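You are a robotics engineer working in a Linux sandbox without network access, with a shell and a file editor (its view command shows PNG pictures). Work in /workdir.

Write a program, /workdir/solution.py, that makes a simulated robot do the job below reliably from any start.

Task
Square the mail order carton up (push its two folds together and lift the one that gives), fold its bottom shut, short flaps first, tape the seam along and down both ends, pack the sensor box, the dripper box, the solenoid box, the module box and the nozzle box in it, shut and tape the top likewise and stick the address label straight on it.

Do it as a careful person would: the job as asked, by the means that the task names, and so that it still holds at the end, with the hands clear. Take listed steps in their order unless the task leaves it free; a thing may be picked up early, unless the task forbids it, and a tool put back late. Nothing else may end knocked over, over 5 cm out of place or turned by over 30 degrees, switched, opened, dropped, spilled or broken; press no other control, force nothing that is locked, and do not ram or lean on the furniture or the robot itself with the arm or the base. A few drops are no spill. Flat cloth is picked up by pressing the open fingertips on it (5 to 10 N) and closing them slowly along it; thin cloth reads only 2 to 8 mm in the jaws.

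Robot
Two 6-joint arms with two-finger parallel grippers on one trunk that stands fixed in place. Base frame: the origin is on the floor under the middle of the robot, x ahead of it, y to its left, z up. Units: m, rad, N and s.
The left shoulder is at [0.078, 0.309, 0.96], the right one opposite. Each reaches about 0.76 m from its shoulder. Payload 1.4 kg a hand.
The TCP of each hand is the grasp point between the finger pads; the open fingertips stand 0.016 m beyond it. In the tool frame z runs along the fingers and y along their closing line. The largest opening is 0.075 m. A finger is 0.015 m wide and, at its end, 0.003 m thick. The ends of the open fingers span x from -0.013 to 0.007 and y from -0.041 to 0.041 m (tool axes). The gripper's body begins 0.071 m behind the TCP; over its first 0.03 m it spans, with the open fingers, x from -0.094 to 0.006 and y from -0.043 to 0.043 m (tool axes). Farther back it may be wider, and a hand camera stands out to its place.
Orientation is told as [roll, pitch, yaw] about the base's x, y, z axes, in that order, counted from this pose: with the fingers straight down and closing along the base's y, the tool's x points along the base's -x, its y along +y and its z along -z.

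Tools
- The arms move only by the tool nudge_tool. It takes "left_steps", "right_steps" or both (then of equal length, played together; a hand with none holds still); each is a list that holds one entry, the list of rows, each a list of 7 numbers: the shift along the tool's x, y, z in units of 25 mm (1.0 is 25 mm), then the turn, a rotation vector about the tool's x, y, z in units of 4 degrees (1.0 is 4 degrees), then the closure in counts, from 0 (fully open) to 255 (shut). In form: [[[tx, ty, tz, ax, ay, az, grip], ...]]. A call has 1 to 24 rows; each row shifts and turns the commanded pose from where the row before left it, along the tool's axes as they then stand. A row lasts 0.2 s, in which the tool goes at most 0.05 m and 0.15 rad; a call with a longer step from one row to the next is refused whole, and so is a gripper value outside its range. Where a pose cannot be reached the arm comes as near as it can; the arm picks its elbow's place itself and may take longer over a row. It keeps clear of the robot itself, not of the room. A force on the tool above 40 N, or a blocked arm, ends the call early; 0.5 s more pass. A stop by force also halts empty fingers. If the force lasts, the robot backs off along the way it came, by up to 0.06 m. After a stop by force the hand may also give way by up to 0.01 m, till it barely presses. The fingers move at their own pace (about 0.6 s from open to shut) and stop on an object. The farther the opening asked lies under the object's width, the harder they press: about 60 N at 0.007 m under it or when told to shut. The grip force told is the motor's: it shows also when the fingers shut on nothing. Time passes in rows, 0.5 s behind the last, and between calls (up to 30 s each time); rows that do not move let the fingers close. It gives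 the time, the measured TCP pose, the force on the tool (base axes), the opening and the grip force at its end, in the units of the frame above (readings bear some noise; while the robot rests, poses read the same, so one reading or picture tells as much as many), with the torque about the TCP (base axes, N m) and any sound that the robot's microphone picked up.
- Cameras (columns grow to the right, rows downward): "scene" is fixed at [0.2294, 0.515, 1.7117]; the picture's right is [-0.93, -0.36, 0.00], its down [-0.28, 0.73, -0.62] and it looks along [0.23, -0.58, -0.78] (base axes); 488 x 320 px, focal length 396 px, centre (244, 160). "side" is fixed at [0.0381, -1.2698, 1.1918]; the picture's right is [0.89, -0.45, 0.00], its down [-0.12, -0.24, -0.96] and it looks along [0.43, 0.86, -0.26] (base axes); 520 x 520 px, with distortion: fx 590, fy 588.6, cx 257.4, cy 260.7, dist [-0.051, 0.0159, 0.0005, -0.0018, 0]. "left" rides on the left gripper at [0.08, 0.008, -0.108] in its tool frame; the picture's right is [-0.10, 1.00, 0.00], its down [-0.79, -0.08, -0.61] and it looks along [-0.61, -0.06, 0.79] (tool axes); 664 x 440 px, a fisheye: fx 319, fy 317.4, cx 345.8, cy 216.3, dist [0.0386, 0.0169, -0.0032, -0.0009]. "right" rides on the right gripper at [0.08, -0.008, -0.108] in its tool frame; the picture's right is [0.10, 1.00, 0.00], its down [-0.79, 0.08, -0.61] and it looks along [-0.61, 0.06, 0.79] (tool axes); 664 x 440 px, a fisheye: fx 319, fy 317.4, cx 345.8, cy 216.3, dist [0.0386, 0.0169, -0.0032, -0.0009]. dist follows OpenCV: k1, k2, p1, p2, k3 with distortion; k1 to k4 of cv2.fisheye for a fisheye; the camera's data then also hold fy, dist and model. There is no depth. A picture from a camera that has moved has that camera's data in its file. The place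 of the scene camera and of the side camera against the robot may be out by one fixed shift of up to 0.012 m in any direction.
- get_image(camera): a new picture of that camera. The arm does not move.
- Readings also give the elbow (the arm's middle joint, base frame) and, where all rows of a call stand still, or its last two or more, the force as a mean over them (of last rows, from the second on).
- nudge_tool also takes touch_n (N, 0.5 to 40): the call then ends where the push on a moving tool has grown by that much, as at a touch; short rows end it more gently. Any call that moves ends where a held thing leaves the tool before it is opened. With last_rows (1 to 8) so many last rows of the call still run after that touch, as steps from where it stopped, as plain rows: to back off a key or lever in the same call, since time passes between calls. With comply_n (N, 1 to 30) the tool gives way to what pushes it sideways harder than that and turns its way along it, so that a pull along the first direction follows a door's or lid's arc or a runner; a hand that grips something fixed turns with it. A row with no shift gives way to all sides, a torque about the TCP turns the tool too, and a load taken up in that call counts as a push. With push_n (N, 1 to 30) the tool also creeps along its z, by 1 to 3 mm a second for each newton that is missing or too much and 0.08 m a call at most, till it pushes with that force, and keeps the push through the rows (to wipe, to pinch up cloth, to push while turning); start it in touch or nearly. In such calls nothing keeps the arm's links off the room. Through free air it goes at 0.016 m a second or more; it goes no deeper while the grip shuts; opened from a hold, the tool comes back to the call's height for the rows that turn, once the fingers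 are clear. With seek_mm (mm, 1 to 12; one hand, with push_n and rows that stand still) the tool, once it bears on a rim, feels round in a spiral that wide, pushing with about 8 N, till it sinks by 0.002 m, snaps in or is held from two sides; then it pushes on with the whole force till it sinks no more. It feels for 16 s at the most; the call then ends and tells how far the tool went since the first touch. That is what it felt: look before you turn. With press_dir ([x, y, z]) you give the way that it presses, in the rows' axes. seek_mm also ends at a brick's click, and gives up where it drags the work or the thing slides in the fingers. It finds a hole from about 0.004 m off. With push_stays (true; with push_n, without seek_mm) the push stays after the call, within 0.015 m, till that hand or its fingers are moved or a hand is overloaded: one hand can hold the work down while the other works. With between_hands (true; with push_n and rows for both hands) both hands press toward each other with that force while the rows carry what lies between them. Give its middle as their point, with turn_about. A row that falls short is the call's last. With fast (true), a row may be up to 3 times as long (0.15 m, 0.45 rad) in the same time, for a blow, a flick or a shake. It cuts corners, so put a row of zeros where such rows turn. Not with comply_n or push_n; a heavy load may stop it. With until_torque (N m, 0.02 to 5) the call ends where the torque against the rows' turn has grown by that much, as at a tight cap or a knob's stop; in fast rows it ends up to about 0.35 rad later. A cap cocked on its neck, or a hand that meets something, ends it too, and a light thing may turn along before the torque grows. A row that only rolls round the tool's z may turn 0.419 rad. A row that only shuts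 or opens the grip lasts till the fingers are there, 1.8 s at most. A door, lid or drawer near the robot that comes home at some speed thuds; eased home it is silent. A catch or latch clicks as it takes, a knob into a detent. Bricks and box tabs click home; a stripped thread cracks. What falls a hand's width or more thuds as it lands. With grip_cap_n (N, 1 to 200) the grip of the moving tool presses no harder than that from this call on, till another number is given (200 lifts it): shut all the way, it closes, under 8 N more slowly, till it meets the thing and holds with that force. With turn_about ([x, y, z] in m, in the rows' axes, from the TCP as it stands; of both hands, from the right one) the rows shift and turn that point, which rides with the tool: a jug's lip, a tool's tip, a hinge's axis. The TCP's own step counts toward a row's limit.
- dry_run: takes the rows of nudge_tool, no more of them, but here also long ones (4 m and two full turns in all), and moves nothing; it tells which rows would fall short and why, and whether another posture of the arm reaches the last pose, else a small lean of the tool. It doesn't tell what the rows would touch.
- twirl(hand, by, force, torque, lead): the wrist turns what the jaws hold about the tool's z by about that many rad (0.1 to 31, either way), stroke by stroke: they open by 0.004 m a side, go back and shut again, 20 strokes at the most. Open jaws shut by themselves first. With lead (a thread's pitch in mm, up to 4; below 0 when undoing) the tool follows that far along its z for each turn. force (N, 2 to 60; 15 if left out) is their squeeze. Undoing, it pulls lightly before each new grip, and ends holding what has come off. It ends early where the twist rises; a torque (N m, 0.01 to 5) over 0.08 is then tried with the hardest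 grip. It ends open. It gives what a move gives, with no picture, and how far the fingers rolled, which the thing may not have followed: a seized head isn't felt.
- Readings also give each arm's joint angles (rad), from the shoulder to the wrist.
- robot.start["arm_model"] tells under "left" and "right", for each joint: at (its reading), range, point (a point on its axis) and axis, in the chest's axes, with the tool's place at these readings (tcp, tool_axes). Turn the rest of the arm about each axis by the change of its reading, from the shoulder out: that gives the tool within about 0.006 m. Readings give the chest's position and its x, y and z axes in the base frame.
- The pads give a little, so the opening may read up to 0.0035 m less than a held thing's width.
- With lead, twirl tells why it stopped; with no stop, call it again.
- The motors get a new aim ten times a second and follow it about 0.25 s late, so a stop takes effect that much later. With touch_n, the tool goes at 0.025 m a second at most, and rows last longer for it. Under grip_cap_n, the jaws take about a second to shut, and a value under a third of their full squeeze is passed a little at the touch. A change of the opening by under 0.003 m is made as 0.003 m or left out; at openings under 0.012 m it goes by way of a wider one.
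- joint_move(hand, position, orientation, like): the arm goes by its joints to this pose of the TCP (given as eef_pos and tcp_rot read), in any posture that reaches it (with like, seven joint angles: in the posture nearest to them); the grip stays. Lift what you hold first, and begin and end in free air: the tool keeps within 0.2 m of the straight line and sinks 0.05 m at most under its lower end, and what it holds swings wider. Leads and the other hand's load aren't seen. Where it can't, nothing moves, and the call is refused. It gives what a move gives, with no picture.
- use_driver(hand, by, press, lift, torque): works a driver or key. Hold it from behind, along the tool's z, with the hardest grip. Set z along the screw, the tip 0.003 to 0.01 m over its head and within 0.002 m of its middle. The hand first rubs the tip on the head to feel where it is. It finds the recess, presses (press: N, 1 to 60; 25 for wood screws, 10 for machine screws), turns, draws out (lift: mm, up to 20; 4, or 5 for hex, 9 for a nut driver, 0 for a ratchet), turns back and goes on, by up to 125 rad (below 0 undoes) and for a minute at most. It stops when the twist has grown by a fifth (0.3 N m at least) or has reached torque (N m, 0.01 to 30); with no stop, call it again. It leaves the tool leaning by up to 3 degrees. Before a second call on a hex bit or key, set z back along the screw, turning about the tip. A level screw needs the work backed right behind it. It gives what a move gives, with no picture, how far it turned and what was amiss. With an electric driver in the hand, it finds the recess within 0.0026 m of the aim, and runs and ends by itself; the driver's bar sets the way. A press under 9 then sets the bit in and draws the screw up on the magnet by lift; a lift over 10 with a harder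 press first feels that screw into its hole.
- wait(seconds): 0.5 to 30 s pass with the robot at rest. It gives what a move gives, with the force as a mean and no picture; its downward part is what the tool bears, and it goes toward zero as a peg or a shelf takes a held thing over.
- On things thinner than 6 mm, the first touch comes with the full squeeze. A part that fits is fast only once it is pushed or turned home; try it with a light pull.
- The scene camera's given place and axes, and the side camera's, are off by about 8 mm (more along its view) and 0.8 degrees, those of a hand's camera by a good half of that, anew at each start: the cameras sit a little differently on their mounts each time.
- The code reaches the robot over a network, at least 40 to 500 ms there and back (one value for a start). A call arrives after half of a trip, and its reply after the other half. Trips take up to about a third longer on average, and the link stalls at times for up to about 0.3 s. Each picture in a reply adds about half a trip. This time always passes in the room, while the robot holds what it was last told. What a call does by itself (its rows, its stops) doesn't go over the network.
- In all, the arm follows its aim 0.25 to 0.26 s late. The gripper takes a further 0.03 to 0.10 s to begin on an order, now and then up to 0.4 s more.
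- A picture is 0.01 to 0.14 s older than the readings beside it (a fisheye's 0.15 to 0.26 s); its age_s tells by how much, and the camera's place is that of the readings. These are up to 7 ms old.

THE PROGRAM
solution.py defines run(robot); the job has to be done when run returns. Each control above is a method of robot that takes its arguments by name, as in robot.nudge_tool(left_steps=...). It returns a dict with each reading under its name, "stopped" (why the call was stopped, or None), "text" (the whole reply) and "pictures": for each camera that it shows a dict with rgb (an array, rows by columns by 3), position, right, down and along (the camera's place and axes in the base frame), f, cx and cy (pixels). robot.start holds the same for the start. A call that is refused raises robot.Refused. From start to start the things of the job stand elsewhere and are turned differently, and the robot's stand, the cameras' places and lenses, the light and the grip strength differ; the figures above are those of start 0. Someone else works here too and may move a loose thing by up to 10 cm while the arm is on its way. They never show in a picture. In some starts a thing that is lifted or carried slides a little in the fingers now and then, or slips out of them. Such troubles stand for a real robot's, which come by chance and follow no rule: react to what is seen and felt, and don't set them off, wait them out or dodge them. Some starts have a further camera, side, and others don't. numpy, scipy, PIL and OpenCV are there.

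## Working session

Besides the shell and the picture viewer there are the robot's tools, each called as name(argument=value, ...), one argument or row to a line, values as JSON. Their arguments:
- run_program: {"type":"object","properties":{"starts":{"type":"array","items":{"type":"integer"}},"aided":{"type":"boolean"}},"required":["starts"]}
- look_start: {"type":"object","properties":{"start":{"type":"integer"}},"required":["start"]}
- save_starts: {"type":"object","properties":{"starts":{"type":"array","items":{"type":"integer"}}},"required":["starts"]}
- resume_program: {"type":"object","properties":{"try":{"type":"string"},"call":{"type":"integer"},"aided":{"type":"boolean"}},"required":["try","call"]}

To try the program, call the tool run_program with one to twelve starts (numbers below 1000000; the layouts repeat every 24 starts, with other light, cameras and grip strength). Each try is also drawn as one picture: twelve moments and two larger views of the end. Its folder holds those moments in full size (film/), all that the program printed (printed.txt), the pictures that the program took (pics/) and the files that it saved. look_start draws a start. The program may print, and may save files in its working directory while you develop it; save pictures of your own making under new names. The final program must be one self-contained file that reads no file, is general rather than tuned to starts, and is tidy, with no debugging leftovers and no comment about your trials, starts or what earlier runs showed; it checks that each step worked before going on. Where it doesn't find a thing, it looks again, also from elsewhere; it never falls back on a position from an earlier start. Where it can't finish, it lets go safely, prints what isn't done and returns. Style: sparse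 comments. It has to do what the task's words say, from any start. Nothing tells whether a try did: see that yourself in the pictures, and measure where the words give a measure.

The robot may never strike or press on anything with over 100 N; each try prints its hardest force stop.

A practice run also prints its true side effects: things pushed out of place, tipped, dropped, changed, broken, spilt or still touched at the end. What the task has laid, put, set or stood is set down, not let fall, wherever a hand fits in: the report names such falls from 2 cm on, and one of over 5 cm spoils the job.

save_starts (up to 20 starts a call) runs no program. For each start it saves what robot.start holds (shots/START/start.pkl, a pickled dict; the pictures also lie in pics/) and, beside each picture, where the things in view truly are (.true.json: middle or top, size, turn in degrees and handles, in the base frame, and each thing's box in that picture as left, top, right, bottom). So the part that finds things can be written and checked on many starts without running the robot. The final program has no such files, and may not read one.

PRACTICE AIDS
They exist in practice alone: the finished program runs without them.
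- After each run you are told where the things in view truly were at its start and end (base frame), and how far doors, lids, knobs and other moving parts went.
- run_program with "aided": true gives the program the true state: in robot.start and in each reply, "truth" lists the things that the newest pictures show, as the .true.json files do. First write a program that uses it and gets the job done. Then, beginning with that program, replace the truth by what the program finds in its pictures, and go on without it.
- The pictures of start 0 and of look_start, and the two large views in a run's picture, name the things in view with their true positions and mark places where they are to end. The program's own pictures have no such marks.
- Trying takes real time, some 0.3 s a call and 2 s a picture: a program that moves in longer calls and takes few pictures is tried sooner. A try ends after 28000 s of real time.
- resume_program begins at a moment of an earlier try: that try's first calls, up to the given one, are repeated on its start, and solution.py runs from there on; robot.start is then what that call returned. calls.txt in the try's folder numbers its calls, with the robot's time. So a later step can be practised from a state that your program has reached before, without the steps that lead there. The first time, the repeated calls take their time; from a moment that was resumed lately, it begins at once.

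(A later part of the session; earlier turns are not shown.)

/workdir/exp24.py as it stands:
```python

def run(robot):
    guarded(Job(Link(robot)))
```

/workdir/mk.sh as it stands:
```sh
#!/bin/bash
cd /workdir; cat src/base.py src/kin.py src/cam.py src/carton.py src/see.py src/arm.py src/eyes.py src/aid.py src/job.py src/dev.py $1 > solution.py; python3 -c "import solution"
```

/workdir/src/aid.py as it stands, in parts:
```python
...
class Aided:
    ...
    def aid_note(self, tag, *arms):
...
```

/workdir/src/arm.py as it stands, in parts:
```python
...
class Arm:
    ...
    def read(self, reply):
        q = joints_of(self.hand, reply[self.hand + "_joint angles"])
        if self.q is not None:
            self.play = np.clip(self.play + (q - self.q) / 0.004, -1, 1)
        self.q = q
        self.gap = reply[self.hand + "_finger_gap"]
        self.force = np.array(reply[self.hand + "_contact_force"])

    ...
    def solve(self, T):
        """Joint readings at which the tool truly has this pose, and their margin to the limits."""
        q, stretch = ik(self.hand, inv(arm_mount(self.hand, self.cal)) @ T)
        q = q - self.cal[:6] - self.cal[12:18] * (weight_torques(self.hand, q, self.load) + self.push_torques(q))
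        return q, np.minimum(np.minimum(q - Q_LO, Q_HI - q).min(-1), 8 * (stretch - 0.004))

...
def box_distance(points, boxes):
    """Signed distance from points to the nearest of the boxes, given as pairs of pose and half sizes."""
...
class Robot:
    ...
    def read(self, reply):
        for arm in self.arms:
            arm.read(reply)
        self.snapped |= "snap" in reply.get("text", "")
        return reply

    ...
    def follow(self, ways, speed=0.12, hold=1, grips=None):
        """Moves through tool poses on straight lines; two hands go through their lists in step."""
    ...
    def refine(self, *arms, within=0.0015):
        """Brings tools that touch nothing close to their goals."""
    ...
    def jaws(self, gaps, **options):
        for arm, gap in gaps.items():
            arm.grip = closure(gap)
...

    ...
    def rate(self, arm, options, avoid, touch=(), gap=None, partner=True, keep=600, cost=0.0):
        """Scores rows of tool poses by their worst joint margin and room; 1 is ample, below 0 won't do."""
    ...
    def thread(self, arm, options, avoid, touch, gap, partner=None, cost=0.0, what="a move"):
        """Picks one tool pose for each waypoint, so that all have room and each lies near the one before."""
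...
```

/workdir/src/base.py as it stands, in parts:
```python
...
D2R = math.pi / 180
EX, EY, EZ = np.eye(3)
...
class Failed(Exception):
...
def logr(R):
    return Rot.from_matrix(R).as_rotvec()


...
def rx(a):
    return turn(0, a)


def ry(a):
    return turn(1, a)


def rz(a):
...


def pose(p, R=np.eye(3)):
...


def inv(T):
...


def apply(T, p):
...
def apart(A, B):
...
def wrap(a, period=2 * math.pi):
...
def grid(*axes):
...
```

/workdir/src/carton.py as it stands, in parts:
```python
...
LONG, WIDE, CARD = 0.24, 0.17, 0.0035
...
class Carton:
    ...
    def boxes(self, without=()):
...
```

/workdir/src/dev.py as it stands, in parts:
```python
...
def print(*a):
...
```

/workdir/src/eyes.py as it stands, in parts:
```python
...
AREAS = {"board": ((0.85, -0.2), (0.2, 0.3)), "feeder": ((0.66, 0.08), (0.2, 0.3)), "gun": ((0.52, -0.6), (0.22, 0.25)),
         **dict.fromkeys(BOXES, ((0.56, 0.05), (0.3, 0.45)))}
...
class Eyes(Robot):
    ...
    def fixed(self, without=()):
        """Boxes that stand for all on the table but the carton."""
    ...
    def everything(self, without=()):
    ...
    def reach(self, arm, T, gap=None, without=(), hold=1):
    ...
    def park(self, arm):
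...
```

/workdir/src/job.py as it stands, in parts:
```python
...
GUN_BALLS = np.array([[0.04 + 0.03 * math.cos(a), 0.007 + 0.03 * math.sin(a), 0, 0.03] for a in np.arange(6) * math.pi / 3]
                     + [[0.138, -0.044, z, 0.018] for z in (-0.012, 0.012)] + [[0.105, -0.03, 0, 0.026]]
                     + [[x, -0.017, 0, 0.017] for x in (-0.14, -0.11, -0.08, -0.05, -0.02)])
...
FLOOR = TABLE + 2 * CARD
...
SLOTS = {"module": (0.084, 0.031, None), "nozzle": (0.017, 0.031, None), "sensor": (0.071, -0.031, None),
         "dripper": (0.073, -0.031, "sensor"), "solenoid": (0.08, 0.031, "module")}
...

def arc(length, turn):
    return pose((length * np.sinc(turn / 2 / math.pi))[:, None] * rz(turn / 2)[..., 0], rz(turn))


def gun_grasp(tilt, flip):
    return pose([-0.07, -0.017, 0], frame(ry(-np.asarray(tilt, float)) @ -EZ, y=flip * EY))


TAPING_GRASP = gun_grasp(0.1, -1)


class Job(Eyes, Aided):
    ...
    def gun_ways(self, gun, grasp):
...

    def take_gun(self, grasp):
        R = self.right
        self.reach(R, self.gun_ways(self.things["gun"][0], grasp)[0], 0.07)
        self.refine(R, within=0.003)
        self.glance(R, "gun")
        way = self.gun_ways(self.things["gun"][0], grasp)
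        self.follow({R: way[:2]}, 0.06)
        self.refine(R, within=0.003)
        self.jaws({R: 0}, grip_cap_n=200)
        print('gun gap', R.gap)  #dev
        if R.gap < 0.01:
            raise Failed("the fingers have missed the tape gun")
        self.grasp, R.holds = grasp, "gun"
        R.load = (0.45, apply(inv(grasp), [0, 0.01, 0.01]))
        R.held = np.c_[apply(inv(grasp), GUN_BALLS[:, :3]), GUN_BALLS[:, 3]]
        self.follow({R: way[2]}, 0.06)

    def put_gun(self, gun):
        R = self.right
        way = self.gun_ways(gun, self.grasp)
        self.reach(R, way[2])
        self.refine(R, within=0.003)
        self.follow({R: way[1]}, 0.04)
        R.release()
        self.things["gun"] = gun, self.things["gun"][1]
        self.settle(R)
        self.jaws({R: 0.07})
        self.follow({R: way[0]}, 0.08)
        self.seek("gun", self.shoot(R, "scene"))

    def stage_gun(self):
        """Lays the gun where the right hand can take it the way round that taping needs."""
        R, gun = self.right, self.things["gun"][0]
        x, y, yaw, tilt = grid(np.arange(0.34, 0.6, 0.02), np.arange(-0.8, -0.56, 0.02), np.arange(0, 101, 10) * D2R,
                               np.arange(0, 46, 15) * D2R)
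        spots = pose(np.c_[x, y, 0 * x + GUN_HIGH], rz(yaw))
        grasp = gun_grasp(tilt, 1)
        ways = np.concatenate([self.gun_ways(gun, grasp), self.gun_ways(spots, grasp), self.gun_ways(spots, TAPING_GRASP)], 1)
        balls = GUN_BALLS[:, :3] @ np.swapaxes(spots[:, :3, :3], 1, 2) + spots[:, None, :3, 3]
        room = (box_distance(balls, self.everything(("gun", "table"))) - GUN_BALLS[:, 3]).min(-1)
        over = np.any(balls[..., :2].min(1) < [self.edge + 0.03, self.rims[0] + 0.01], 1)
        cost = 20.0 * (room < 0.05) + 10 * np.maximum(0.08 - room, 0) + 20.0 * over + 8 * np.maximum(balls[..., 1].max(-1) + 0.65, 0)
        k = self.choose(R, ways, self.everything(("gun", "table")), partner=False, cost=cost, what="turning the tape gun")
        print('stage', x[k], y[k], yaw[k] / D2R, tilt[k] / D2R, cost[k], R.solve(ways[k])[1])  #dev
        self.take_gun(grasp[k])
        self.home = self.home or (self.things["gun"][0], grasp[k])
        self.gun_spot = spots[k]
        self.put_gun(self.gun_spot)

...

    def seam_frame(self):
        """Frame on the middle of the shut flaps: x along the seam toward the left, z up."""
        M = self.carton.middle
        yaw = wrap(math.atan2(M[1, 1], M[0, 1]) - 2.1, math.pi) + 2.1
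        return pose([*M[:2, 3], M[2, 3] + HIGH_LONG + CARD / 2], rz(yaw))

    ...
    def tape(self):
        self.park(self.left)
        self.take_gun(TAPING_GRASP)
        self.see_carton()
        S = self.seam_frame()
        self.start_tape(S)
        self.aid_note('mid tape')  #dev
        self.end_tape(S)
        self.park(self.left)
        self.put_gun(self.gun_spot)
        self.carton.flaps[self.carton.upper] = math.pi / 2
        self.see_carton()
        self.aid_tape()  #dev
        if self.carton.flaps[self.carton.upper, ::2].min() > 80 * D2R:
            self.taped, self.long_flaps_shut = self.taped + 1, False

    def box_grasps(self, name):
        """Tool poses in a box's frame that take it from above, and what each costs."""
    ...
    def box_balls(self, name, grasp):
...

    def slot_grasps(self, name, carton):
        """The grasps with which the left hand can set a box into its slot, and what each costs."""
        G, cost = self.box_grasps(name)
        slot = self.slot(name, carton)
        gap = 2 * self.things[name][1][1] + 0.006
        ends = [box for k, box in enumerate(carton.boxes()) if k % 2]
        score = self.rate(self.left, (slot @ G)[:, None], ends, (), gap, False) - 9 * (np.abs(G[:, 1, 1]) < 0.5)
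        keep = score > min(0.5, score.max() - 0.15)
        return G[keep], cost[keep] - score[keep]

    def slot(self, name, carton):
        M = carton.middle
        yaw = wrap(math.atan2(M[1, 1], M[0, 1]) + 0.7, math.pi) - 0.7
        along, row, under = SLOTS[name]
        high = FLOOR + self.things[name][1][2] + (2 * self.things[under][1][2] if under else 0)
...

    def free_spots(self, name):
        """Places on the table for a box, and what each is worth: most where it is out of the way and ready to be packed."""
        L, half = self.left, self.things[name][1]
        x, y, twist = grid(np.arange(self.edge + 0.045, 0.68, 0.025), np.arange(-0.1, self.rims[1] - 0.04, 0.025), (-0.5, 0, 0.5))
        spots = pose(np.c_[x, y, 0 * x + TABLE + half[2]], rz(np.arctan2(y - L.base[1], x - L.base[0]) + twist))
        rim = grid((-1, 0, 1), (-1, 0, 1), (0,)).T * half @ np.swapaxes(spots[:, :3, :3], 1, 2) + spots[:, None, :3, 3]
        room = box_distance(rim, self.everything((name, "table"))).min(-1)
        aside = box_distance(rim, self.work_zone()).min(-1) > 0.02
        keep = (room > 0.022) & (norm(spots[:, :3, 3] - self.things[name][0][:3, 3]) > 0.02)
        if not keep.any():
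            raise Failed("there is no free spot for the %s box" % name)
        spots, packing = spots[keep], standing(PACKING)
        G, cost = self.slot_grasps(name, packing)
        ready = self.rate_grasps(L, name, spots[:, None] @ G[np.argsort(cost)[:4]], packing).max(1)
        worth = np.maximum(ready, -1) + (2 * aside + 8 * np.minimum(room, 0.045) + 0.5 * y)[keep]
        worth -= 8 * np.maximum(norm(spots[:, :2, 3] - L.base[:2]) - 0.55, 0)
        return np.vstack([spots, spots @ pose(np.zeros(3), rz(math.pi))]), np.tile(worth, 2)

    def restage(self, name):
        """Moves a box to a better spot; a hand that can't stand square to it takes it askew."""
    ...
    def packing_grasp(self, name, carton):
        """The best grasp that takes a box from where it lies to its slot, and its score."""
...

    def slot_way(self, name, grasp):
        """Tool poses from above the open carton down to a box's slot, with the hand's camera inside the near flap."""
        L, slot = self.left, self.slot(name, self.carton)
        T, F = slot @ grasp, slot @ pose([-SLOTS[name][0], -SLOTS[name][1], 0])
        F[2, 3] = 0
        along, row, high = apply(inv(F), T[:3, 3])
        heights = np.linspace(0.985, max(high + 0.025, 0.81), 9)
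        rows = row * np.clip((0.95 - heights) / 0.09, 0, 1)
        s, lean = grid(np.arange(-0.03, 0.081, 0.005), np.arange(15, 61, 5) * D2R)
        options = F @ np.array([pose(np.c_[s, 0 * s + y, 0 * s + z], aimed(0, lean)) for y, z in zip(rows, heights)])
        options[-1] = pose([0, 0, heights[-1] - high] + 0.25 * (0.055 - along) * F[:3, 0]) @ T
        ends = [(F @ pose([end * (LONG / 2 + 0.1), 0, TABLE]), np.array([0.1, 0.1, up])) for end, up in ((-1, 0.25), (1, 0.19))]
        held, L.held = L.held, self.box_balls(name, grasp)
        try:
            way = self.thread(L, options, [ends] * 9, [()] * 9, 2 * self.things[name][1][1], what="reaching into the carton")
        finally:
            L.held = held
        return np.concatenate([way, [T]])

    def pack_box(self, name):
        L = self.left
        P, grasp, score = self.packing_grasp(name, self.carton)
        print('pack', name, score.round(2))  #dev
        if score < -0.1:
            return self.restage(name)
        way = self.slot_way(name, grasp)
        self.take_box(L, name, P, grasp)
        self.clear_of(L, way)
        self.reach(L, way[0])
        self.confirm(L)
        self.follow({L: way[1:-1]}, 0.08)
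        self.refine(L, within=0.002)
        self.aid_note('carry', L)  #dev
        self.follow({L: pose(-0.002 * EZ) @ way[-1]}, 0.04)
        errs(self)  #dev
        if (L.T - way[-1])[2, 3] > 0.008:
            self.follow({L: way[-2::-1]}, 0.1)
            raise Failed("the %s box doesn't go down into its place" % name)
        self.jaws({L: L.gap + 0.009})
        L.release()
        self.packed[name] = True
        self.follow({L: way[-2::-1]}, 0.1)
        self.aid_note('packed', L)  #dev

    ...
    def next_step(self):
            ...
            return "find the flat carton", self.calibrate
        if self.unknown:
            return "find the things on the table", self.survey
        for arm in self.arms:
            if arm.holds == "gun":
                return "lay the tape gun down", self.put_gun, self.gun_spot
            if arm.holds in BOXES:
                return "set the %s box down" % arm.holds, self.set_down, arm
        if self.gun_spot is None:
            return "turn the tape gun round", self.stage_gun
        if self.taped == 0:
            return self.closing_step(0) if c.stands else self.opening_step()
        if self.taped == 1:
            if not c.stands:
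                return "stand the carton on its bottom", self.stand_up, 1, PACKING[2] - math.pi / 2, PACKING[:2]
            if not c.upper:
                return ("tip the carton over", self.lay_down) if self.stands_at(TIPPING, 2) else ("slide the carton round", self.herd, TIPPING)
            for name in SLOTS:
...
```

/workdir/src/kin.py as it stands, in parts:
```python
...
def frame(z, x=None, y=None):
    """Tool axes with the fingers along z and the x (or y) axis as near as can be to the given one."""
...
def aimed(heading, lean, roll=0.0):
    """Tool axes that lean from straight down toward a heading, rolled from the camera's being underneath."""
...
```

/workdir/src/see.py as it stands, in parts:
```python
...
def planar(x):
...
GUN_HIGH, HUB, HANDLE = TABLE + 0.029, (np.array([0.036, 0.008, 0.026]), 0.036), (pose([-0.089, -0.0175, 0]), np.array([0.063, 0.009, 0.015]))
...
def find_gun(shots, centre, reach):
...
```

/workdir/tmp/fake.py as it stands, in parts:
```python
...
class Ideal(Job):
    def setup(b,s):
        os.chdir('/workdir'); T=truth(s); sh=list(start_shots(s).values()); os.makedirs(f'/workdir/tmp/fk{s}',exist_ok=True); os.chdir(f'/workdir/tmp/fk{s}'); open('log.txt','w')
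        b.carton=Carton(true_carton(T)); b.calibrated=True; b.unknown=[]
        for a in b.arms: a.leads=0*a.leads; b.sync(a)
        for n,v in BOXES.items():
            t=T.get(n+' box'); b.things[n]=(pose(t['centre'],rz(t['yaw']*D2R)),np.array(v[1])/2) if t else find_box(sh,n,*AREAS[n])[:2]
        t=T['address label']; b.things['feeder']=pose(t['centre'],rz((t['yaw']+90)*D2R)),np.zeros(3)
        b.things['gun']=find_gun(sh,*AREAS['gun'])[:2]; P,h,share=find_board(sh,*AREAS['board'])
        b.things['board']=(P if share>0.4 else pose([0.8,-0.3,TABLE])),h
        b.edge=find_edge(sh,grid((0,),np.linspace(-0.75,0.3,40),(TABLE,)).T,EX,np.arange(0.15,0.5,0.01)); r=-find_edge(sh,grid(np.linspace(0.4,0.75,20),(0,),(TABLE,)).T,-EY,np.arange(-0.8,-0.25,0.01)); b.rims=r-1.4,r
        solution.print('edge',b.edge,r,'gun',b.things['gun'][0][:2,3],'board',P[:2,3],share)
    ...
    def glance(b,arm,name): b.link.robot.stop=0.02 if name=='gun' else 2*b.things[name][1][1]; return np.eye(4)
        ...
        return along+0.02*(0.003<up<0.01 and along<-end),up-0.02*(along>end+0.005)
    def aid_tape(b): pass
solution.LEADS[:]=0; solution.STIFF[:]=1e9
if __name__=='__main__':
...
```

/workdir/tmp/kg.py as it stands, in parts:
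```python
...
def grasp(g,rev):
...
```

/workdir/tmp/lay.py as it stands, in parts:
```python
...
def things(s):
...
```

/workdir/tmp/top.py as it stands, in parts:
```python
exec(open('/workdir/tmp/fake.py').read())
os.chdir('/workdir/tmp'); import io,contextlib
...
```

```bash
cd /workdir && python3 - <<'E'
import re
s=open('src/job.py').read()
a=s.index('    def take_gun(self, grasp):'); b=s.index('    def put_gun(self, gun):')
s=s[:a]+'''    def rate_gun(self, guns, cost):
        """For each of the grasps, the best of these poses of the gun to take it at or leave it at, and its worth."""
        ways = self.gun_ways(guns[:, None], GUN_GRASPS).reshape(-1, 3, 4, 4)
        table, *rest = self.fixed(("gun",))
        score = self.rate(self.right, ways, rest + self.carton.boxes(), [table], 0.07, False, 3000).reshape(len(guns), -1)
        worth = 2 * score - cost[:, None] - 10 * (score < 0)
        return guns[worth.argmax(0)], worth.max(0)

    def gun_picks(self):
        """Where the hand can't stand square to the gun, it takes it askew."""
        twist, side = grid(np.arange(-24, 25, 8) * D2R, np.arange(-14, 15, 7) * D2R)
        turned = pose(GUN_GRIP + np.outer(0.04 * np.abs(side), EZ), rz(twist) @ rx(side)) @ pose(-GUN_GRIP)
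        return self.rate_gun(self.things["gun"][0] @ turned, 2.5 * np.abs(twist) + 5 * np.abs(side))

    def take_gun(self, gun, grasp):
        R = self.right
        self.reach(R, self.gun_ways(gun, grasp)[0], 0.07)
        self.refine(R, within=0.003)
        way = self.glance(R, "gun") @ self.gun_ways(gun, grasp)
        self.follow({R: way[:2]}, 0.06)
        self.refine(R, within=0.003)
        self.jaws({R: 0}, grip_cap_n=200)
        print('gun gap', R.gap)  #dev
        if R.gap < 0.01:
            raise Failed("the fingers have missed the tape gun")
        self.grasp, R.holds = grasp, "gun"
        R.load = (0.45, apply(inv(grasp), [0, 0.01, 0.01]))
        R.held = np.c_[apply(inv(grasp), GUN_BALLS[:, :3]), GUN_BALLS[:, 3]]
        self.follow({R: way[2]}, 0.06)
        self.aid_note('gun held', R)  #dev

'''+s[b:]
a=s.index('    def stage_gun(self):'); b=s.index('    def seam_frame(self):')
s=s[:a]+'''    def move_gun(self, spots, cost):
        """Takes the gun to the best of these places."""
        picks, picked = self.gun_picks()
        puts, put = self.rate_gun(spots, cost)
        k = np.argmax(picked + put - 0.3 * np.abs(GUN_TILTS - 0.6))
        print('move gun', puts[k][:2, 3], logr(puts[k][:3, :3])[2] / D2R, 'tilt', GUN_TILTS[k] / D2R, 'askew', logr((inv(self.things['gun'][0]) @ picks[k])[:3, :3]) / D2R, picked[k], put[k])  #dev
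        if min(picked[k], put[k]) < -8:
            raise Failed("the right arm has no posture for moving the tape gun")
        self.take_gun(picks[k], GUN_GRASPS[k])
        self.gun_spot = puts[k]
        self.put_gun(self.gun_spot)

    def gun_is_ready(self):
        ways = self.gun_ways(self.things["gun"][0], TAPING_GRASP)
        return self.gun_spot is not None and self.right.solve(ways)[1].min() > 0.03

    def stage_gun(self):
        """Lays the gun where the right hand can take it the way round that taping needs."""
        if self.gun_spot is None:
            self.home = self.things["gun"][0]
        x, y, yaw = grid(np.arange(0.34, 0.6, 0.02), np.arange(-0.8, -0.56, 0.02), np.arange(0, 101, 10) * D2R)
        spots = pose(np.c_[x, y, 0 * x + GUN_HIGH], rz(yaw))
        balls = GUN_BALLS[:, :3] @ np.swapaxes(spots[:, :3, :3], 1, 2) + spots[:, None, :3, 3]
        room = (box_distance(balls, self.everything(("gun", "table"))) - GUN_BALLS[:, 3]).min(-1)
        keep = (room > 0.04) & np.all(balls[..., :2].min(1) > [self.edge + 0.03, self.rims[0] + 0.01], 1)
        score = self.rate(self.right, self.gun_ways(spots, TAPING_GRASP), self.everything(("gun", "table")), (), 0.07, False)
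        cost = 2 * (1 - np.maximum(score, -1)) + 3 * (score < 0.4) + 10 * np.maximum(0.08 - room, 0) + 8 * np.maximum(balls[..., 1].max(-1) + 0.65, 0)
        if not keep.any():
            raise Failed("there is no free spot for the tape gun")
        self.move_gun(spots[keep], cost[keep])

    def return_gun(self):
        x, y, twist = grid(np.arange(-2, 3) * 0.012, np.arange(-2, 3) * 0.012, np.arange(-18, 19, 6) * D2R)
        self.move_gun(self.home @ planar(np.c_[x, y, twist]), 30 * np.hypot(x, y) + 2 * np.abs(twist))
        self.gun_home = bool(np.all(np.array(apart(self.things["gun"][0], self.home)) < [0.04, 24 * D2R]))
        self.park(self.right)

'''+s[b:]
s=s.replace('''    return pose([-0.07, -0.017, 0], frame(ry(-np.asarray(tilt, float)) @ -EZ, y=flip * EY))


TAPING_GRASP = gun_grasp(0.1, -1)
''','''    return pose(GUN_GRIP, frame(ry(-np.asarray(tilt, float)) @ -EZ, y=flip * EY))


GUN_GRIP, GUN_TILTS = np.array([-0.07, -0.017, 0]), np.arange(0, 61, 10) * D2R
GUN_GRASPS, TAPING_GRASP = gun_grasp(GUN_TILTS, 1), gun_grasp(0.1, -1)
''')
s=s.replace("self.take_gun(TAPING_GRASP)",'self.take_gun(self.things["gun"][0], TAPING_GRASP)')
s=s.replace('''        if self.gun_spot is None:
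            return "turn the tape gun round", self.stage_gun''','''        if self.taped < 2 and not self.gun_is_ready():
            return "turn the tape gun round", self.stage_gun''')
s=s.replace('''        P, grasp, score = self.packing_grasp(name, self.carton)
        print('pack', name, score.round(2))  #dev
        if score < -0.1:
            return self.restage(name)
        way = self.slot_way(name, grasp)
''','''        P, grasp, score = self.packing_grasp(name, self.carton)
        print('pack', name, score.round(2), 'tilt', (math.acos(-grasp[2, 2]) / D2R) // 1, grasp[:3, 3])  #dev
        if score < -0.1:
            return self.restage(name)
        way = self.slot_way(name, grasp)
''')
open('src/job.py','w').write(s)
s=open('tmp/fake.py').read()
s=s.replace("b.things['gun']=find_gun(sh,*AREAS['gun'])[:2];","b.things['gun']=find_gun(sh,*(AREAS['gun'] if s!=13 else ((0.58,-0.53),0.08)))[:2];")
s=s.replace("    def aid_tape(b): pass","    def aid_tape(b): pass\n    def aid_note(b,*a): pass")
open('tmp/fake.py','w').write(s)
E
./mk.sh exp24.py && (python3 tmp/fake.py 5 10 13 & python3 tmp/fake.py 21 16 0; wait); grep -h "move gun" tmp/fk{5,10,13,21,16,0}/log.txt; grep -h "^pack\|reaching" tmp/fk{16,0}/log.txt | head -30
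```

```text
5
   END t 1193 cpu 19 taped 2 packed 5 gun 1 label 1
21
   END t 1189 cpu 20 taped 2 packed 5 gun 1 label 1
16
   END t 748 cpu 34 taped 1 packed 4 gun 0 label 0
   Couldn't pack the solenoid box: the left arm has no posture for reaching into the carton
   Couldn't pack the solenoid box: the left arm has no posture for reaching into the carton
   Couldn't pack the solenoid box: the left arm has no posture for reaching into the carton
   Couldn't pack the solenoid box: the left arm has no posture for reaching into the carton
   Couldn't pack the solenoid box: the left arm has no posture for reaching into the carton
   Couldn't pack the solenoid box: the left arm has no posture for reaching into the carton
10
   END t 1171 cpu 38 taped 2 packed 5 gun 1 label 1
0
   END t 1217 cpu 55 taped 2 packed 5 gun 1 label 1
13
   END t 1186 cpu 58 taped 2 packed 5 gun 1 label 1
move gun [ 0.48 -0.64] 20.000000000000004 tilt 59.99999999999999 askew [-13.909   1.955 -15.92 ] -0.07579824966794968 0.8383441496473436
move gun [ 0.583 -0.644] 12.795948085779461 tilt 50.0 askew [0. 0. 0.] 2.0 0.6516814692820414
move gun [ 0.42 -0.7 ] 9.999999999999998 tilt 50.0 askew [  0.   0. -16.] 1.301868299202268 1.6999165688541007
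move gun [ 0.482 -0.658] 21.783580980103267 tilt 50.0 askew [0. 0. 0.] 2.0 1.5811209795213608
move gun [ 0.46 -0.64] 20.000000000000004 tilt 29.999999999999996 askew [0. 0. 0.] 2.0 1.5215769066488445
move gun [ 0.497 -0.514] 10.48949841792219 tilt 29.999999999999996 askew [0. 0. 0.] 2.0 2.0
move gun [ 0.48 -0.64] 20.000000000000004 tilt 50.0 askew [  0.   0. -24.] 0.9528024488034021 0.6961249840824362
move gun [ 0.602 -0.621] 11.777455031971154 tilt 50.0 askew [0. 0. 0.] 2.0 1.3716814692820414
move gun [ 0.46 -0.64] 20.000000000000004 tilt 29.999999999999996 askew [0. 0. 0.] 2.0 1.5215769066488445
move gun [ 0.5  -0.62] 20.000000000000004 tilt 29.999999999999996 askew [0. 0. 0.] 2.0 0.43659819806887956
move gun [ 0.566 -0.592] 10.786418369629269 tilt 29.999999999999996 askew [0. 0. 0.] 2.0 2.0
pack module 1.0 tilt 50.0 [0.    0.    0.007]
   tight reaching into the carton left -0.23
pack nozzle 0.99 tilt 25.0 [0.022 0.    0.008]
pack sensor 1.0 tilt 45.0 [0.    0.    0.006]
pack dripper 1.0 tilt 45.0 [0.    0.    0.005]
pack solenoid 0.94 tilt 54.0 [0.    0.    0.006]
   tight reaching into the carton left -1.23
Couldn't pack the solenoid box: the left arm has no posture for reaching into the carton
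pack solenoid 0.94 tilt 54.0 [0.    0.    0.006]
   tight reaching into the carton left -1.23
Couldn't pack the solenoid box: the left arm has no posture for reaching into the carton
pack solenoid 0.94 tilt 54.0 [0.    0.    0.006]
   tight reaching into the carton left -1.23
Couldn't pack the solenoid box: the left arm has no posture for reaching into the carton
pack solenoid 0.94 tilt 54.0 [0.    0.    0.006]
   tight reaching into the carton left -1.23
Couldn't pack the solenoid box: the left arm has no posture for reaching into the carton
pack solenoid 0.94 tilt 54.0 [0.    0.    0.006]
   tight reaching into the carton left -1.23
Couldn't pack the solenoid box: the left arm has no posture for reaching into the carton
pack solenoid 0.94 tilt 54.0 [0.    0.    0.006]
   tight reaching into the carton left -1.23
Couldn't pack the solenoid box: the left arm has no posture for reaching into the carton
pack module 1.0 tilt 35.0 [-0.022  0.     0.007]
   tight reaching into the carton left 0.18
pack nozzle 1.0 tilt 19.0 [0.022 0.    0.008]
   tight reaching into the carton left -0.12
pack sensor 1.0 tilt 45.0 [0.    0.    0.006]
pack dripper 1.0 tilt 45.0 [0.    0.    0.005]
pack solenoid 1.0 tilt 50.0 [0.    0.    0.006]
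```

```bash
cd /workdir && python3 - <<'E'
s=open('src/job.py').read()
a=s.index('    def slot_grasps(self, name, carton):'); b=s.index('    def free_spots(self, name):')
s=s[:a]+'''    def slot_grasps(self, name, carton):
        """The grasps with which the left hand can set a box into its slot, and what each costs."""
        G, cost = self.box_grasps(name)
        F, T = floor_frame(carton), self.slot(name, carton) @ G
        gap = 2 * self.things[name][1][1] + 0.006
        score = self.rate(self.left, np.stack([over_slot(F, T), T], 1), end_walls(F), (), gap, False) - 9 * (np.abs(G[:, 1, 1]) < 0.5)
        keep = score > min(0.5, score.max() - 0.15)
        return G[keep], cost[keep] - score[keep]

    def slot(self, name, carton):
        along, row, under = SLOTS[name]
        return floor_frame(carton) @ pose([along, row, self.things[name][1][2] + (2 * self.things[under][1][2] if under else 0)])

'''+s[b:]
a=s.index('    def slot_way(self, name, grasp):'); b=s.index('    def pack_box(self, name):')
s=s[:a]+'''    def slot_way(self, name, grasp):
        """Tool poses from above the open carton down to a box's slot, with the hand's camera inside the near flap."""
        L, F, T = self.left, floor_frame(self.carton), self.slot(name, self.carton) @ grasp
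        last = over_slot(F, T)
        heights = np.linspace(0.238, last[2, 3] - FLOOR, 9)
        rows = SLOTS[name][1] * np.clip((0.203 - heights) / 0.09, 0, 1)
        s, lean = grid(np.arange(-0.03, 0.081, 0.005), np.arange(15, 61, 5) * D2R)
        options = F @ np.array([pose(np.c_[s, 0 * s + y, 0 * s + z], aimed(0, lean)) for y, z in zip(rows, heights)])
        options[-1] = last
        held, L.held = L.held, self.box_balls(name, grasp)
        try:
            way = self.thread(L, options, [end_walls(F)] * 9, [()] * 9, 2 * self.things[name][1][1], what="reaching into the carton")
        finally:
            L.held = held
        return np.concatenate([way, [T]])

'''+s[b:]
s=s.replace('''def arc(length, turn):''','''def floor_frame(carton):
    """Frame on the floor of the open carton, x along it and away from the left arm."""
    M = carton.middle
    return pose([*M[:2, 3], FLOOR], rz(wrap(math.atan2(M[1, 1], M[0, 1]) + 0.7, math.pi) - 0.7))


def end_walls(F):
    return [(F @ pose([end * (LONG / 2 + 0.1), 0, 0]), np.array([0.1, 0.1, up])) for end, up in ((-1, 0.215), (1, 0.183))]


def over_slot(F, T):
    """Where the tool last stops on its way down to these poses in the carton."""
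    along, _, high = np.moveaxis((inv(F) @ T)[..., :3, 3], -1, 0)
    return pose(np.multiply.outer(0.25 * (0.055 - along), F[:3, 0]) + np.multiply.outer(np.maximum(0.025, 0.063 - high), EZ)) @ T


def arc(length, turn):''')
open('src/job.py','w').write(s)
E
./mk.sh exp24.py && (python3 tmp/fake.py 16 1 2 & python3 tmp/fake.py 0 3 4; wait); grep -h "^pack\|reaching" tmp/fk{16,0,1,2,3,4}/log.txt | head -60
```

```text
16
   END t 1187 cpu 21 taped 2 packed 5 gun 1 label 1
0
   END t 1214 cpu 21 taped 2 packed 5 gun 1 label 1
3
   END t 102 cpu 23 taped 0 packed 0 gun 0 label 0
   Gave up trying to turn the tape gun round
4
   END t 102 cpu 25 taped 0 packed 0 gun 0 label 0
   Gave up trying to turn the tape gun round
1
   END t 1202 cpu 41 taped 2 packed 5 gun 1 label 1
2
   END t 1195 cpu 60 taped 2 packed 5 gun 1 label 1
pack module 1.0 tilt 40.0 [-0.022  0.     0.007]
   tight reaching into the carton left 0.17
pack nozzle 0.99 tilt 25.0 [0.022 0.    0.008]
pack sensor 1.0 tilt 40.0 [-0.011  0.     0.006]
   tight reaching into the carton left 0.13
pack dripper 1.0 tilt 45.0 [0.    0.    0.005]
pack solenoid 1.0 tilt 45.0 [0.    0.    0.006]
pack module 1.0 tilt 35.0 [-0.022  0.     0.007]
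   tight reaching into the carton left 0.18
pack nozzle 0.98 tilt 25.0 [0.022 0.    0.008]
pack sensor 1.0 tilt 40.0 [-0.011  0.     0.006]
   tight reaching into the carton left 0.13
pack dripper 1.0 tilt 45.0 [0.    0.    0.005]
pack solenoid 1.0 tilt 45.0 [-0.011  0.     0.006]
pack module 1.0 tilt 40.0 [-0.022  0.     0.007]
   tight reaching into the carton left 0.17
pack nozzle 0.31 tilt 25.0 [0.022 0.    0.008]
pack sensor 1.0 tilt 35.0 [-0.011  0.     0.006]
   tight reaching into the carton left 0.14
pack dripper 1.0 tilt 45.0 [0.    0.    0.005]
pack solenoid 1.0 tilt 45.0 [-0.011  0.     0.006]
pack module 1.0 tilt 40.0 [-0.022  0.     0.007]
   tight reaching into the carton left 0.17
pack nozzle 1.0 tilt 25.0 [0.022 0.    0.008]
pack sensor 1.0 tilt 40.0 [-0.011  0.     0.006]
   tight reaching into the carton left 0.13
pack dripper 1.0 tilt 45.0 [0.    0.    0.005]
pack solenoid 1.0 tilt 45.0 [-0.011  0.     0.006]
```

```bash
cd /workdir && head -12 tmp/fk3/log.txt; python3 - <<'E'
import sys; sys.path.insert(0,'/workdir/tmp')
from vis import *
from builtins import print
R=Arm('right')
for y in np.arange(-0.8,-0.55,0.04):
  for yaw in (0,10,20,30,40,60):
    x=np.arange(0.34,0.6,0.02); spots=pose(np.c_[x,0*x+y,0*x+GUN_HIGH],rz(yaw*D2R)); T=spots@TAPING_GRASP
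    m=R.solve(np.stack([pose(0.02 * EZ) @ T @ pose([0, 0, -0.05]), T, pose(0.04 * EZ) @ T], -3))[1].min(1)
    if m.max()>0: print('%.2f %3d'%(y,yaw),' '.join('%5.2f'%v if v>0 else '     ' for v in m))
E
```

```text
edge 0.3200000000000002 0.33249999999999963 gun [ 0.542 -0.677] board [ 0.875 -0.362] 0.36449704142011835
[2 0s] == turn the tape gun round
move gun [ 0.5  -0.68] 9.999999999999998 tilt 50.0 askew [0. 0. 0.] 2.0 -3.1773206652050323
gun gap 0.02
[11 20s] == turn the tape gun round
move gun [ 0.5  -0.68] 9.999999999999998 tilt 40.0 askew [0. 0. 0.] 2.0 -3.1773206652050323
gun gap 0.02
[20 35s] == turn the tape gun round
move gun [ 0.5  -0.68] 9.999999999999998 tilt 40.0 askew [0. 0. 0.] 2.0 -3.1773206652050323
gun gap 0.02
[29 50s] == turn the tape gun round
move gun [ 0.5  -0.68] 9.999999999999998 tilt 40.0 askew [0. 0. 0.] 2.0 -3.1773206652050323
-0.76   0  0.17  0.13  0.08  0.02                                                      
-0.72   0  0.16  0.12  0.08  0.04  0.00                                                
-0.72  10  0.28  0.23  0.17  0.11  0.05                                                
-0.72  20  0.08  0.03                                                                  
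-0.68   0  0.12  0.08  0.04                                                            
-0.68  10  0.31  0.27  0.23  0.19  0.15  0.11  0.08  0.05                              
-0.68  20  0.38  0.32  0.27  0.20  0.13  0.06                                          
-0.68  30  0.19  0.13  0.07  0.01                                                      
-0.68  40  0.01                                                                        
-0.64   0  0.09  0.04                                                                  
-0.64  10  0.27  0.23  0.19  0.15  0.11  0.07  0.03                                    
-0.64  20  0.45  0.41  0.37  0.33  0.29  0.25  0.22  0.15  0.06                        
-0.64  30  0.45  0.42  0.36  0.29  0.21  0.13  0.05                                    
-0.64  40  0.30  0.23  0.17  0.10  0.02                                                
-0.60   0  0.04                                                                        
-0.60  10  0.23  0.18  0.14  0.10  0.06  0.02                                          
-0.60  20  0.41  0.36  0.32  0.28  0.24  0.20  0.17  0.14  0.10  0.07  0.05            
-0.60  30  0.56  0.54  0.49  0.46  0.42  0.38  0.30  0.21  0.11  0.01                  
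-0.60  40  0.48  0.45  0.43  0.37  0.28  0.20  0.11  0.01                              
-0.60  60  0.25  0.18  0.10  0.01                                                      
-0.56  10  0.18  0.13  0.08  0.04                                                      
-0.56  20  0.36  0.32  0.27  0.23  0.19  0.15  0.11  0.08  0.05  0.02                  
-0.56  30  0.53  0.49  0.44  0.40  0.37  0.33  0.29  0.26  0.23  0.20  0.12  0.01      
-0.56  40  0.58  0.56  0.54  0.51  0.48  0.44  0.35  0.25  0.15  0.04                  
-0.56  60  0.43  0.40  0.36  0.27  0.18  0.08                                          
```

```bash
cd /workdir && python3 - <<'E'
s=open('src/job.py').read()
s=s.replace("keep = (room > 0.04) & np.all(balls[..., :2].min(1) > [self.edge + 0.03, self.rims[0] + 0.01], 1)","keep = (room > 0.04) & np.all(balls[:, :9, :2].min(1) > [self.edge + 0.09, self.rims[0] + 0.04], 1)")
s=s.replace("cost = 2 * (1 - np.maximum(score, -1)) + 3 * (score < 0.4)","cost = 2 * (1 - np.maximum(score, -1)) + 3 * (score < 0.4) + 3 * (balls[..., 0].min(1) < self.edge + 0.01) / 4")
s=s.replace("+ 3 * (balls[..., 0].min(1) < self.edge + 0.01) / 4 + 10 * np.maximum(0.08 - room, 0) + 8 * np.maximum(balls[..., 1].max(-1) + 0.65, 0)","+ 10 * np.maximum(0.08 - room, 0)\n        cost += 8 * np.maximum(balls[..., 1].max(1) + 0.65, 0) + 8 * np.maximum(self.edge + 0.01 - balls[..., 0].min(1), 0)")
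open('src/job.py','w').write(s)
E
./mk.sh exp24.py && (python3 tmp/fake.py 3 5 20 14 & python3 tmp/fake.py 4 21 22 8; wait); grep -h "move gun" tmp/fk{3,4,5,20,14,21,22,8}/log.txt
```

```text
3
   END t 1168 cpu 21 taped 2 packed 5 gun 1 label 1
4
   END t 1210 cpu 22 taped 2 packed 5 gun 1 label 1
5
   END t 1191 cpu 43 taped 2 packed 5 gun 1 label 1
21
   END t 1197 cpu 44 taped 2 packed 5 gun 1 label 1
20
   END t 1159 cpu 63 taped 2 packed 5 gun 1 label 1
22
   END t 1206 cpu 67 taped 2 packed 5 gun 1 label 1
14
   END t 1195 cpu 84 taped 2 packed 5 gun 1 label 1
8
   END t 1239 cpu 92 taped 2 packed 5 gun 1 label 1
move gun [ 0.42 -0.7 ] 9.999999999999998 tilt 50.0 askew [0. 0. 0.] 2.0 1.3405480376431296
move gun [ 0.542 -0.677] 10.067934023765332 tilt 50.0 askew [0. 0. 0.] 2.0 2.0
move gun [ 0.44 -0.66] 20.000000000000004 tilt 29.999999999999996 askew [0. 0. 0.] 2.0 0.9034968230099185
move gun [ 0.564 -0.578] 16.022068262482403 tilt 29.999999999999996 askew [0. 0. 0.] 2.0 2.0
move gun [ 0.4 -0.7] 9.999999999999998 tilt 59.99999999999999 askew [-13.909   1.955 -15.92 ] -0.07579824966794968 1.6006314687890288
move gun [ 0.583 -0.644] 12.795948085779461 tilt 50.0 askew [0. 0. 0.] 2.0 0.6516814692820414
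move gun [ 0.44 -0.66] 20.000000000000004 tilt 40.0 askew [0. 0. 0.] 2.0 1.2932457952562135
move gun [ 0.644 -0.573] 4.9458204382936835 tilt 40.0 askew [0. 0. 0.] 2.0 2.0
move gun [ 0.46 -0.64] 20.000000000000004 tilt 40.0 askew [0. 0. 0.] 2.0 1.2608299268719243
move gun [ 0.571 -0.633] 9.258029100510802 tilt 40.0 askew [0. 0. 0.] 2.0 2.0
move gun [ 0.4 -0.7] 9.999999999999998 tilt 50.0 askew [  0.   0. -24.] 0.9528024488034021 1.5606314687890288
move gun [ 0.602 -0.621] 11.777455031971154 tilt 50.0 askew [0. 0. 0.] 2.0 1.3716814692820414
move gun [ 0.4 -0.7] 9.999999999999998 tilt 40.0 askew [0. 0. 0.] 2.0 1.526422224963827
move gun [ 0.561 -0.694] -13.118245531958319 tilt 40.0 askew [0. 0. 0.] 2.0 2.0
move gun [ 0.4 -0.7] 9.999999999999998 tilt 29.999999999999996 askew [0. 0. 0.] 2.0 2.0
move gun [ 0.571 -0.488] 14.726870919521266 tilt 29.999999999999996 askew [0. 0. 0.] 2.0 2.0
```

run_program(
  starts=[0,1,2,3,4,5,6,7,8,9,10,11],
  aided=true,
)

```text
start 0: the program ran to its end; ended at 411 s after 367 calls; force stops 0; side effects: order sensor is still touched; picture: runs/063_start0/film.png
truly, at the start (base frame, m): mail order carton middle [0.53, -0.195, 0.742], turned -90.0 degrees; sensor box middle [0.725, -0.097, 0.76], turned -152.0 degrees; mail order carton inside top [0.485, -0.195, 0.828], turned -90.0 degrees; dripper box middle [0.408, 0.034, 0.757], turned 169.0 degrees; solenoid box middle [0.668, 0.163, 0.76], turned 23.0 degrees; module box middle [0.424, 0.176, 0.756], turned -95.0 degrees; nozzle box middle [0.62, -0.018, 0.755], turned 13.0 degrees; address label middle [0.705, 0.045, 0.815], turned -90.0 degrees; mail order carton front bottom flap middle [0.436, -0.195, 0.742], turned to 0.0 degrees (shut 90.0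, open 0.0); mail order carton left bottom flap middle [0.44, -0.16, 0.749], turned to 0.0 degrees (shut 90.0, open 0.0); mail order carton back bottom flap middle [0.436, -0.365, 0.752], turned to 0.0 degrees (shut 90.0, open 0.0); mail order carton left wall middle [0.53, -0.16, 0.749], turned to 2.0 degrees (shut 90.0, open 0.0); mail order carton right bottom flap middle [0.44, -0.4, 0.745], turned to -0.0 degrees (shut 90.0, open 0.0); mail order carton back wall middle [0.53, -0.365, 0.752], turned to 178.0 degrees (shut 90.0, open 0.0); mail order carton right wall middle [0.53, -0.4, 0.745], turned to 2.0 degrees (shut 90.0, open 0.0); mail order carton left top flap middle [0.62, -0.16, 0.749], turned to 0.0 degrees (shut 90.0, open 0.0)
truly, at the end (base frame, m): mail order carton middle [0.53, -0.195, 0.742], turned -90.0 degrees; sensor box middle [0.301, -0.461, 0.967], turned 142.0 degrees; mail order carton inside top [0.485, -0.195, 0.828], turned -90.0 degrees; dripper box middle [0.543, 0.281, 0.757], turned 148.0 degrees; solenoid box middle [0.628, 0.35, 0.76], turned 157.0 degrees; module box middle [0.424, 0.176, 0.756], turned -95.0 degrees; nozzle box middle [0.523, 0.153, 0.755], turned 5.0 degrees; address label middle [0.685, 0.161, 0.815], turned -135.0 degrees; mail order carton right bottom flap middle [0.44, -0.4, 0.745], turned to -0.0 degrees (shut 90.0, open 0.0); mail order carton back bottom flap middle [0.436, -0.365, 0.752], turned to 0.0 degrees (shut 90.0, open 0.0); red tape gun middle [0.445, -0.655, 0.769], turned 18.0 degrees; mail order carton right wall middle [0.53, -0.4, 0.745], turned to 2.0 degrees (shut 90.0, open 0.0); mail order carton back wall middle [0.53, -0.365, 0.752], turned to 178.0 degrees (shut 90.0,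 open 0.0); mail order carton front bottom flap middle [0.436, -0.195, 0.742], turned to 0.0 degrees (shut 90.0, open 0.0); mail order carton left bottom flap middle [0.44, -0.16, 0.749], turned to 0.0 degrees (shut 90.0, open 0.0); mail order carton right top flap middle [0.62, -0.4, 0.745], turned to -0.0 degrees (shut 90.0, open 0.0)
truly, parts that move: mail order carton front bottom flap turns from 90 (shut) to 0 (open) degrees: 0 at the start, 0 to 0 on the way, 0 at the end; mail order carton left bottom flap turns from 90 (shut) to 0 (open) degrees: 0 at the start, 0 to 0 on the way, 0 at the end; mail order carton back bottom flap turns from 90 (shut) to 0 (open) degrees: 0 at the start, 0 to 0 on the way, 0 at the end; mail order carton left wall turns from 90 (shut) to 0 (open) degrees: 2 at the start, 2 to 2 on the way, 2 at the end; mail order carton right bottom flap turns from 90 (shut) to 0 (open) degrees: -0 at the start, -0 to -0 on the way, -0 at the end; mail order carton back wall turns from 90 (shut) to 0 (open) degrees: 178 at the start, 178 to 178 on the way, 178 at the end; mail order carton right wall turns from 90 (shut) to 0 (open) degrees: 2 at the start, 2 to 2 on the way, 2 at the end; mail order carton left top flap turns from 90 (shut) to 0 (open) degrees: 0 at the start, 0 to 0 on the way, 0 at the end

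start 1: the program ran to its end; ended at 424 s after 323 calls; force stops 0; side effects: none; picture: runs/063_start1/film.png
truly, at the start (base frame, m): mail order carton middle [0.48, -0.203, 0.742], turned -85.0 degrees; sensor box middle [0.508, 0.08, 0.76], turned 154.0 degrees; mail order carton inside top [0.435, -0.207, 0.828], turned -85.0 degrees; dripper box middle [0.369, 0.018, 0.757], turned 35.0 degrees; solenoid box middle [0.466, -0.02, 0.76], turned -9.0 degrees; module box middle [0.463, 0.249, 0.756], turned 141.0 degrees; nozzle box middle [0.623, 0.074, 0.755], turned 87.0 degrees; address label middle [0.678, -0.041, 0.815], turned -84.0 degrees; mail order carton left bottom flap middle [0.387, -0.175, 0.749], turned to 0.0 degrees (shut 90.0, open 0.0); mail order carton front bottom flap middle [0.386, -0.211, 0.742], turned to 0.0 degrees (shut 90.0, open 0.0); mail order carton back bottom flap middle [0.4, -0.38, 0.752], turned to 0.0 degrees (shut 90.0, open 0.0); mail order carton left wall middle [0.477, -0.168, 0.749], turned to 2.0 degrees (shut 90.0, open 0.0); mail order carton right bottom flap middle [0.406, -0.415, 0.745], turned to -0.0 degrees (shut 90.0, open 0.0); mail order carton back wall middle [0.493, -0.373, 0.752], turned to 178.0 degrees (shut 90.0, open 0.0); mail order carton right wall middle [0.496, -0.408, 0.745], turned to 2.0 degrees (shut 90.0, open 0.0); mail order carton left top flap middle [0.567, -0.161, 0.749], turned to 0.0 degrees (shut 90.0, open 0.0)
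truly, at the end (base frame, m): sensor box middle [0.508, 0.08, 0.76], turned 154.0 degrees; mail order carton inside top [0.394, -0.14, 0.857], turned -126.0 degrees; dripper box middle [0.477, 0.35, 0.757], turned -22.0 degrees; solenoid box middle [0.577, 0.228, 0.76], turned -8.0 degrees; module box middle [0.463, 0.249, 0.756], turned 141.0 degrees; nozzle box middle [0.605, 0.348, 0.755], turned -177.0 degrees; address label middle [0.68, -0.041, 0.815], turned -83.0 degrees; mail order carton right wall middle [0.3, -0.322, 0.76], turned to 2.0 degrees (shut 90.0, open 0.0); mail order carton right top flap middle [0.372, -0.374, 0.748], turned to 0.5 degrees (shut 90.0, open 0.0); mail order carton right bottom flap middle [0.228, -0.269, 0.774], turned to 0.2 degrees (shut 90.0, open 0.0); mail order carton back wall middle [0.322, -0.294, 0.768], turned to 178.0 degrees (shut 90.0, open 0.0); mail order carton back top flap middle [0.397, -0.349, 0.755], turned to -0.2 degrees (shut 90.0, open 0.0); mail order carton back bottom flap middle [0.247, -0.24, 0.782], turned to -0.1 degrees (shut 90.0, open 0.0); red tape gun middle [0.43, -0.696, 0.769], turned 9.0 degrees
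truly, parts that move: mail order carton left bottom flap turns from 90 (shut) to 0 (open) degrees: 0 at the start, -4.4 to 0 on the way, -2.3 at the end; mail order carton front bottom flap turns from 90 (shut) to 0 (open) degrees: 0 at the start, -80.3 to 0 on the way, -28.6 at the end; mail order carton back bottom flap turns from 90 (shut) to 0 (open) degrees: 0 at the start, -1.8 to 0.4 on the way, -0.1 at the end; mail order carton left wall turns from 90 (shut) to 0 (open) degrees: 2 at the start, 2 to 4.5 on the way, 2 at the end; mail order carton right bottom flap turns from 90 (shut) to 0 (open) degrees: -0 at the start, -0.1 to 2.2 on the way, 0.2 at the end; mail order carton back wall turns from 90 (shut) to 0 (open) degrees: 178 at the start, 175.5 to 178 on the way, 178 at the end; mail order carton right wall turns from 90 (shut) to 0 (open) degrees: 2 at the start, 2 to 4.5 on the way, 2 at the end; mail order carton left top flap turns from 90 (shut) to 0 (open) degrees: 0 at the start, -0.6 to 0.5 on the way, -0.6 at the end

start 2: the program ran to its end; ended at 458 s after 260 calls; force stops 0; side effects: none; picture: runs/063_start2/film.png
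truly, at the start (base frame, m): mail order carton middle [0.502, -0.171, 0.742], turned -82.0 degrees; sensor box middle [0.518, 0.106, 0.76], turned -34.0 degrees; mail order carton inside top [0.458, -0.177, 0.828], turned -82.0 degrees; dripper box middle [0.407, 0.024, 0.757], turned 102.0 degrees; solenoid box middle [0.608, 0.254, 0.76], turned -133.0 degrees; module box middle [0.487, 0.246, 0.756], turned -49.0 degrees; nozzle box middle [0.711, -0.067, 0.755], turned 90.0 degrees; address label middle [0.7, 0.104, 0.815], turned -76.0 degrees; mail order carton left bottom flap middle [0.408, -0.148, 0.749], turned to 0.0 degrees (shut 90.0, open 0.0); mail order carton front bottom flap middle [0.409, -0.183, 0.742], turned to 0.0 degrees (shut 90.0, open 0.0); mail order carton left wall middle [0.497, -0.136, 0.749], turned to 2.0 degrees (shut 90.0, open 0.0); mail order carton back bottom flap middle [0.431, -0.352, 0.752], turned to 0.0 degrees (shut 90.0, open 0.0); mail order carton right bottom flap middle [0.44, -0.386, 0.745], turned to -0.0 degrees (shut 90.0, open 0.0); mail order carton back wall middle [0.524, -0.339, 0.752], turned to 178.0 degrees (shut 90.0, open 0.0); mail order carton left top flap middle [0.586, -0.124, 0.749], turned to 0.0 degrees (shut 90.0, open 0.0); mail order carton right wall middle [0.529, -0.374, 0.745], turned to 2.0 degrees (shut 90.0, open 0.0)
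truly, at the end (base frame, m): sensor box middle [0.518, 0.106, 0.76], turned -34.0 degrees; mail order carton inside top [0.553, -0.221, 0.828], turned -117.0 degrees; dripper box middle [0.523, 0.374, 0.757], turned -142.0 degrees; solenoid box middle [0.608, 0.254, 0.76], turned -133.0 degrees; module box middle [0.487, 0.246, 0.756], turned -49.0 degrees; nozzle box middle [0.355, 0.301, 0.755], turned 152.0 degrees; address label middle [0.7, 0.104, 0.815], turned -76.0 degrees; mail order carton right bottom flap middle [0.419, -0.383, 0.745], turned to -0.1 degrees (shut 90.0, open 0.0); mail order carton back bottom flap middle [0.432, -0.35, 0.751], turned to 0.4 degrees (shut 90.0, open 0.0); mail order carton right wall middle [0.499, -0.424, 0.745], turned to 2.0 degrees (shut 90.0, open 0.0); mail order carton back wall middle [0.515, -0.392, 0.752], turned to 178.0 degrees (shut 90.0, open 0.0); red tape gun middle [0.44, -0.662, 0.769], turned 19.0 degrees; mail order carton right top flap middle [0.579, -0.465, 0.745], turned to -0.0 degrees (shut 90.0, open 0.0); mail order carton back top flap middle [0.599, -0.435, 0.752], turned to 0.0 degrees (shut 90.0, open 0.0); mail order carton front bottom flap middle [0.509, -0.198, 0.742], turned to 0.0 degrees (shut 90.0, open 0.0); mail order carton left bottom flap middle [0.528, -0.169, 0.748], turned to 0.3 degrees (shut 90.0, open 0.0)
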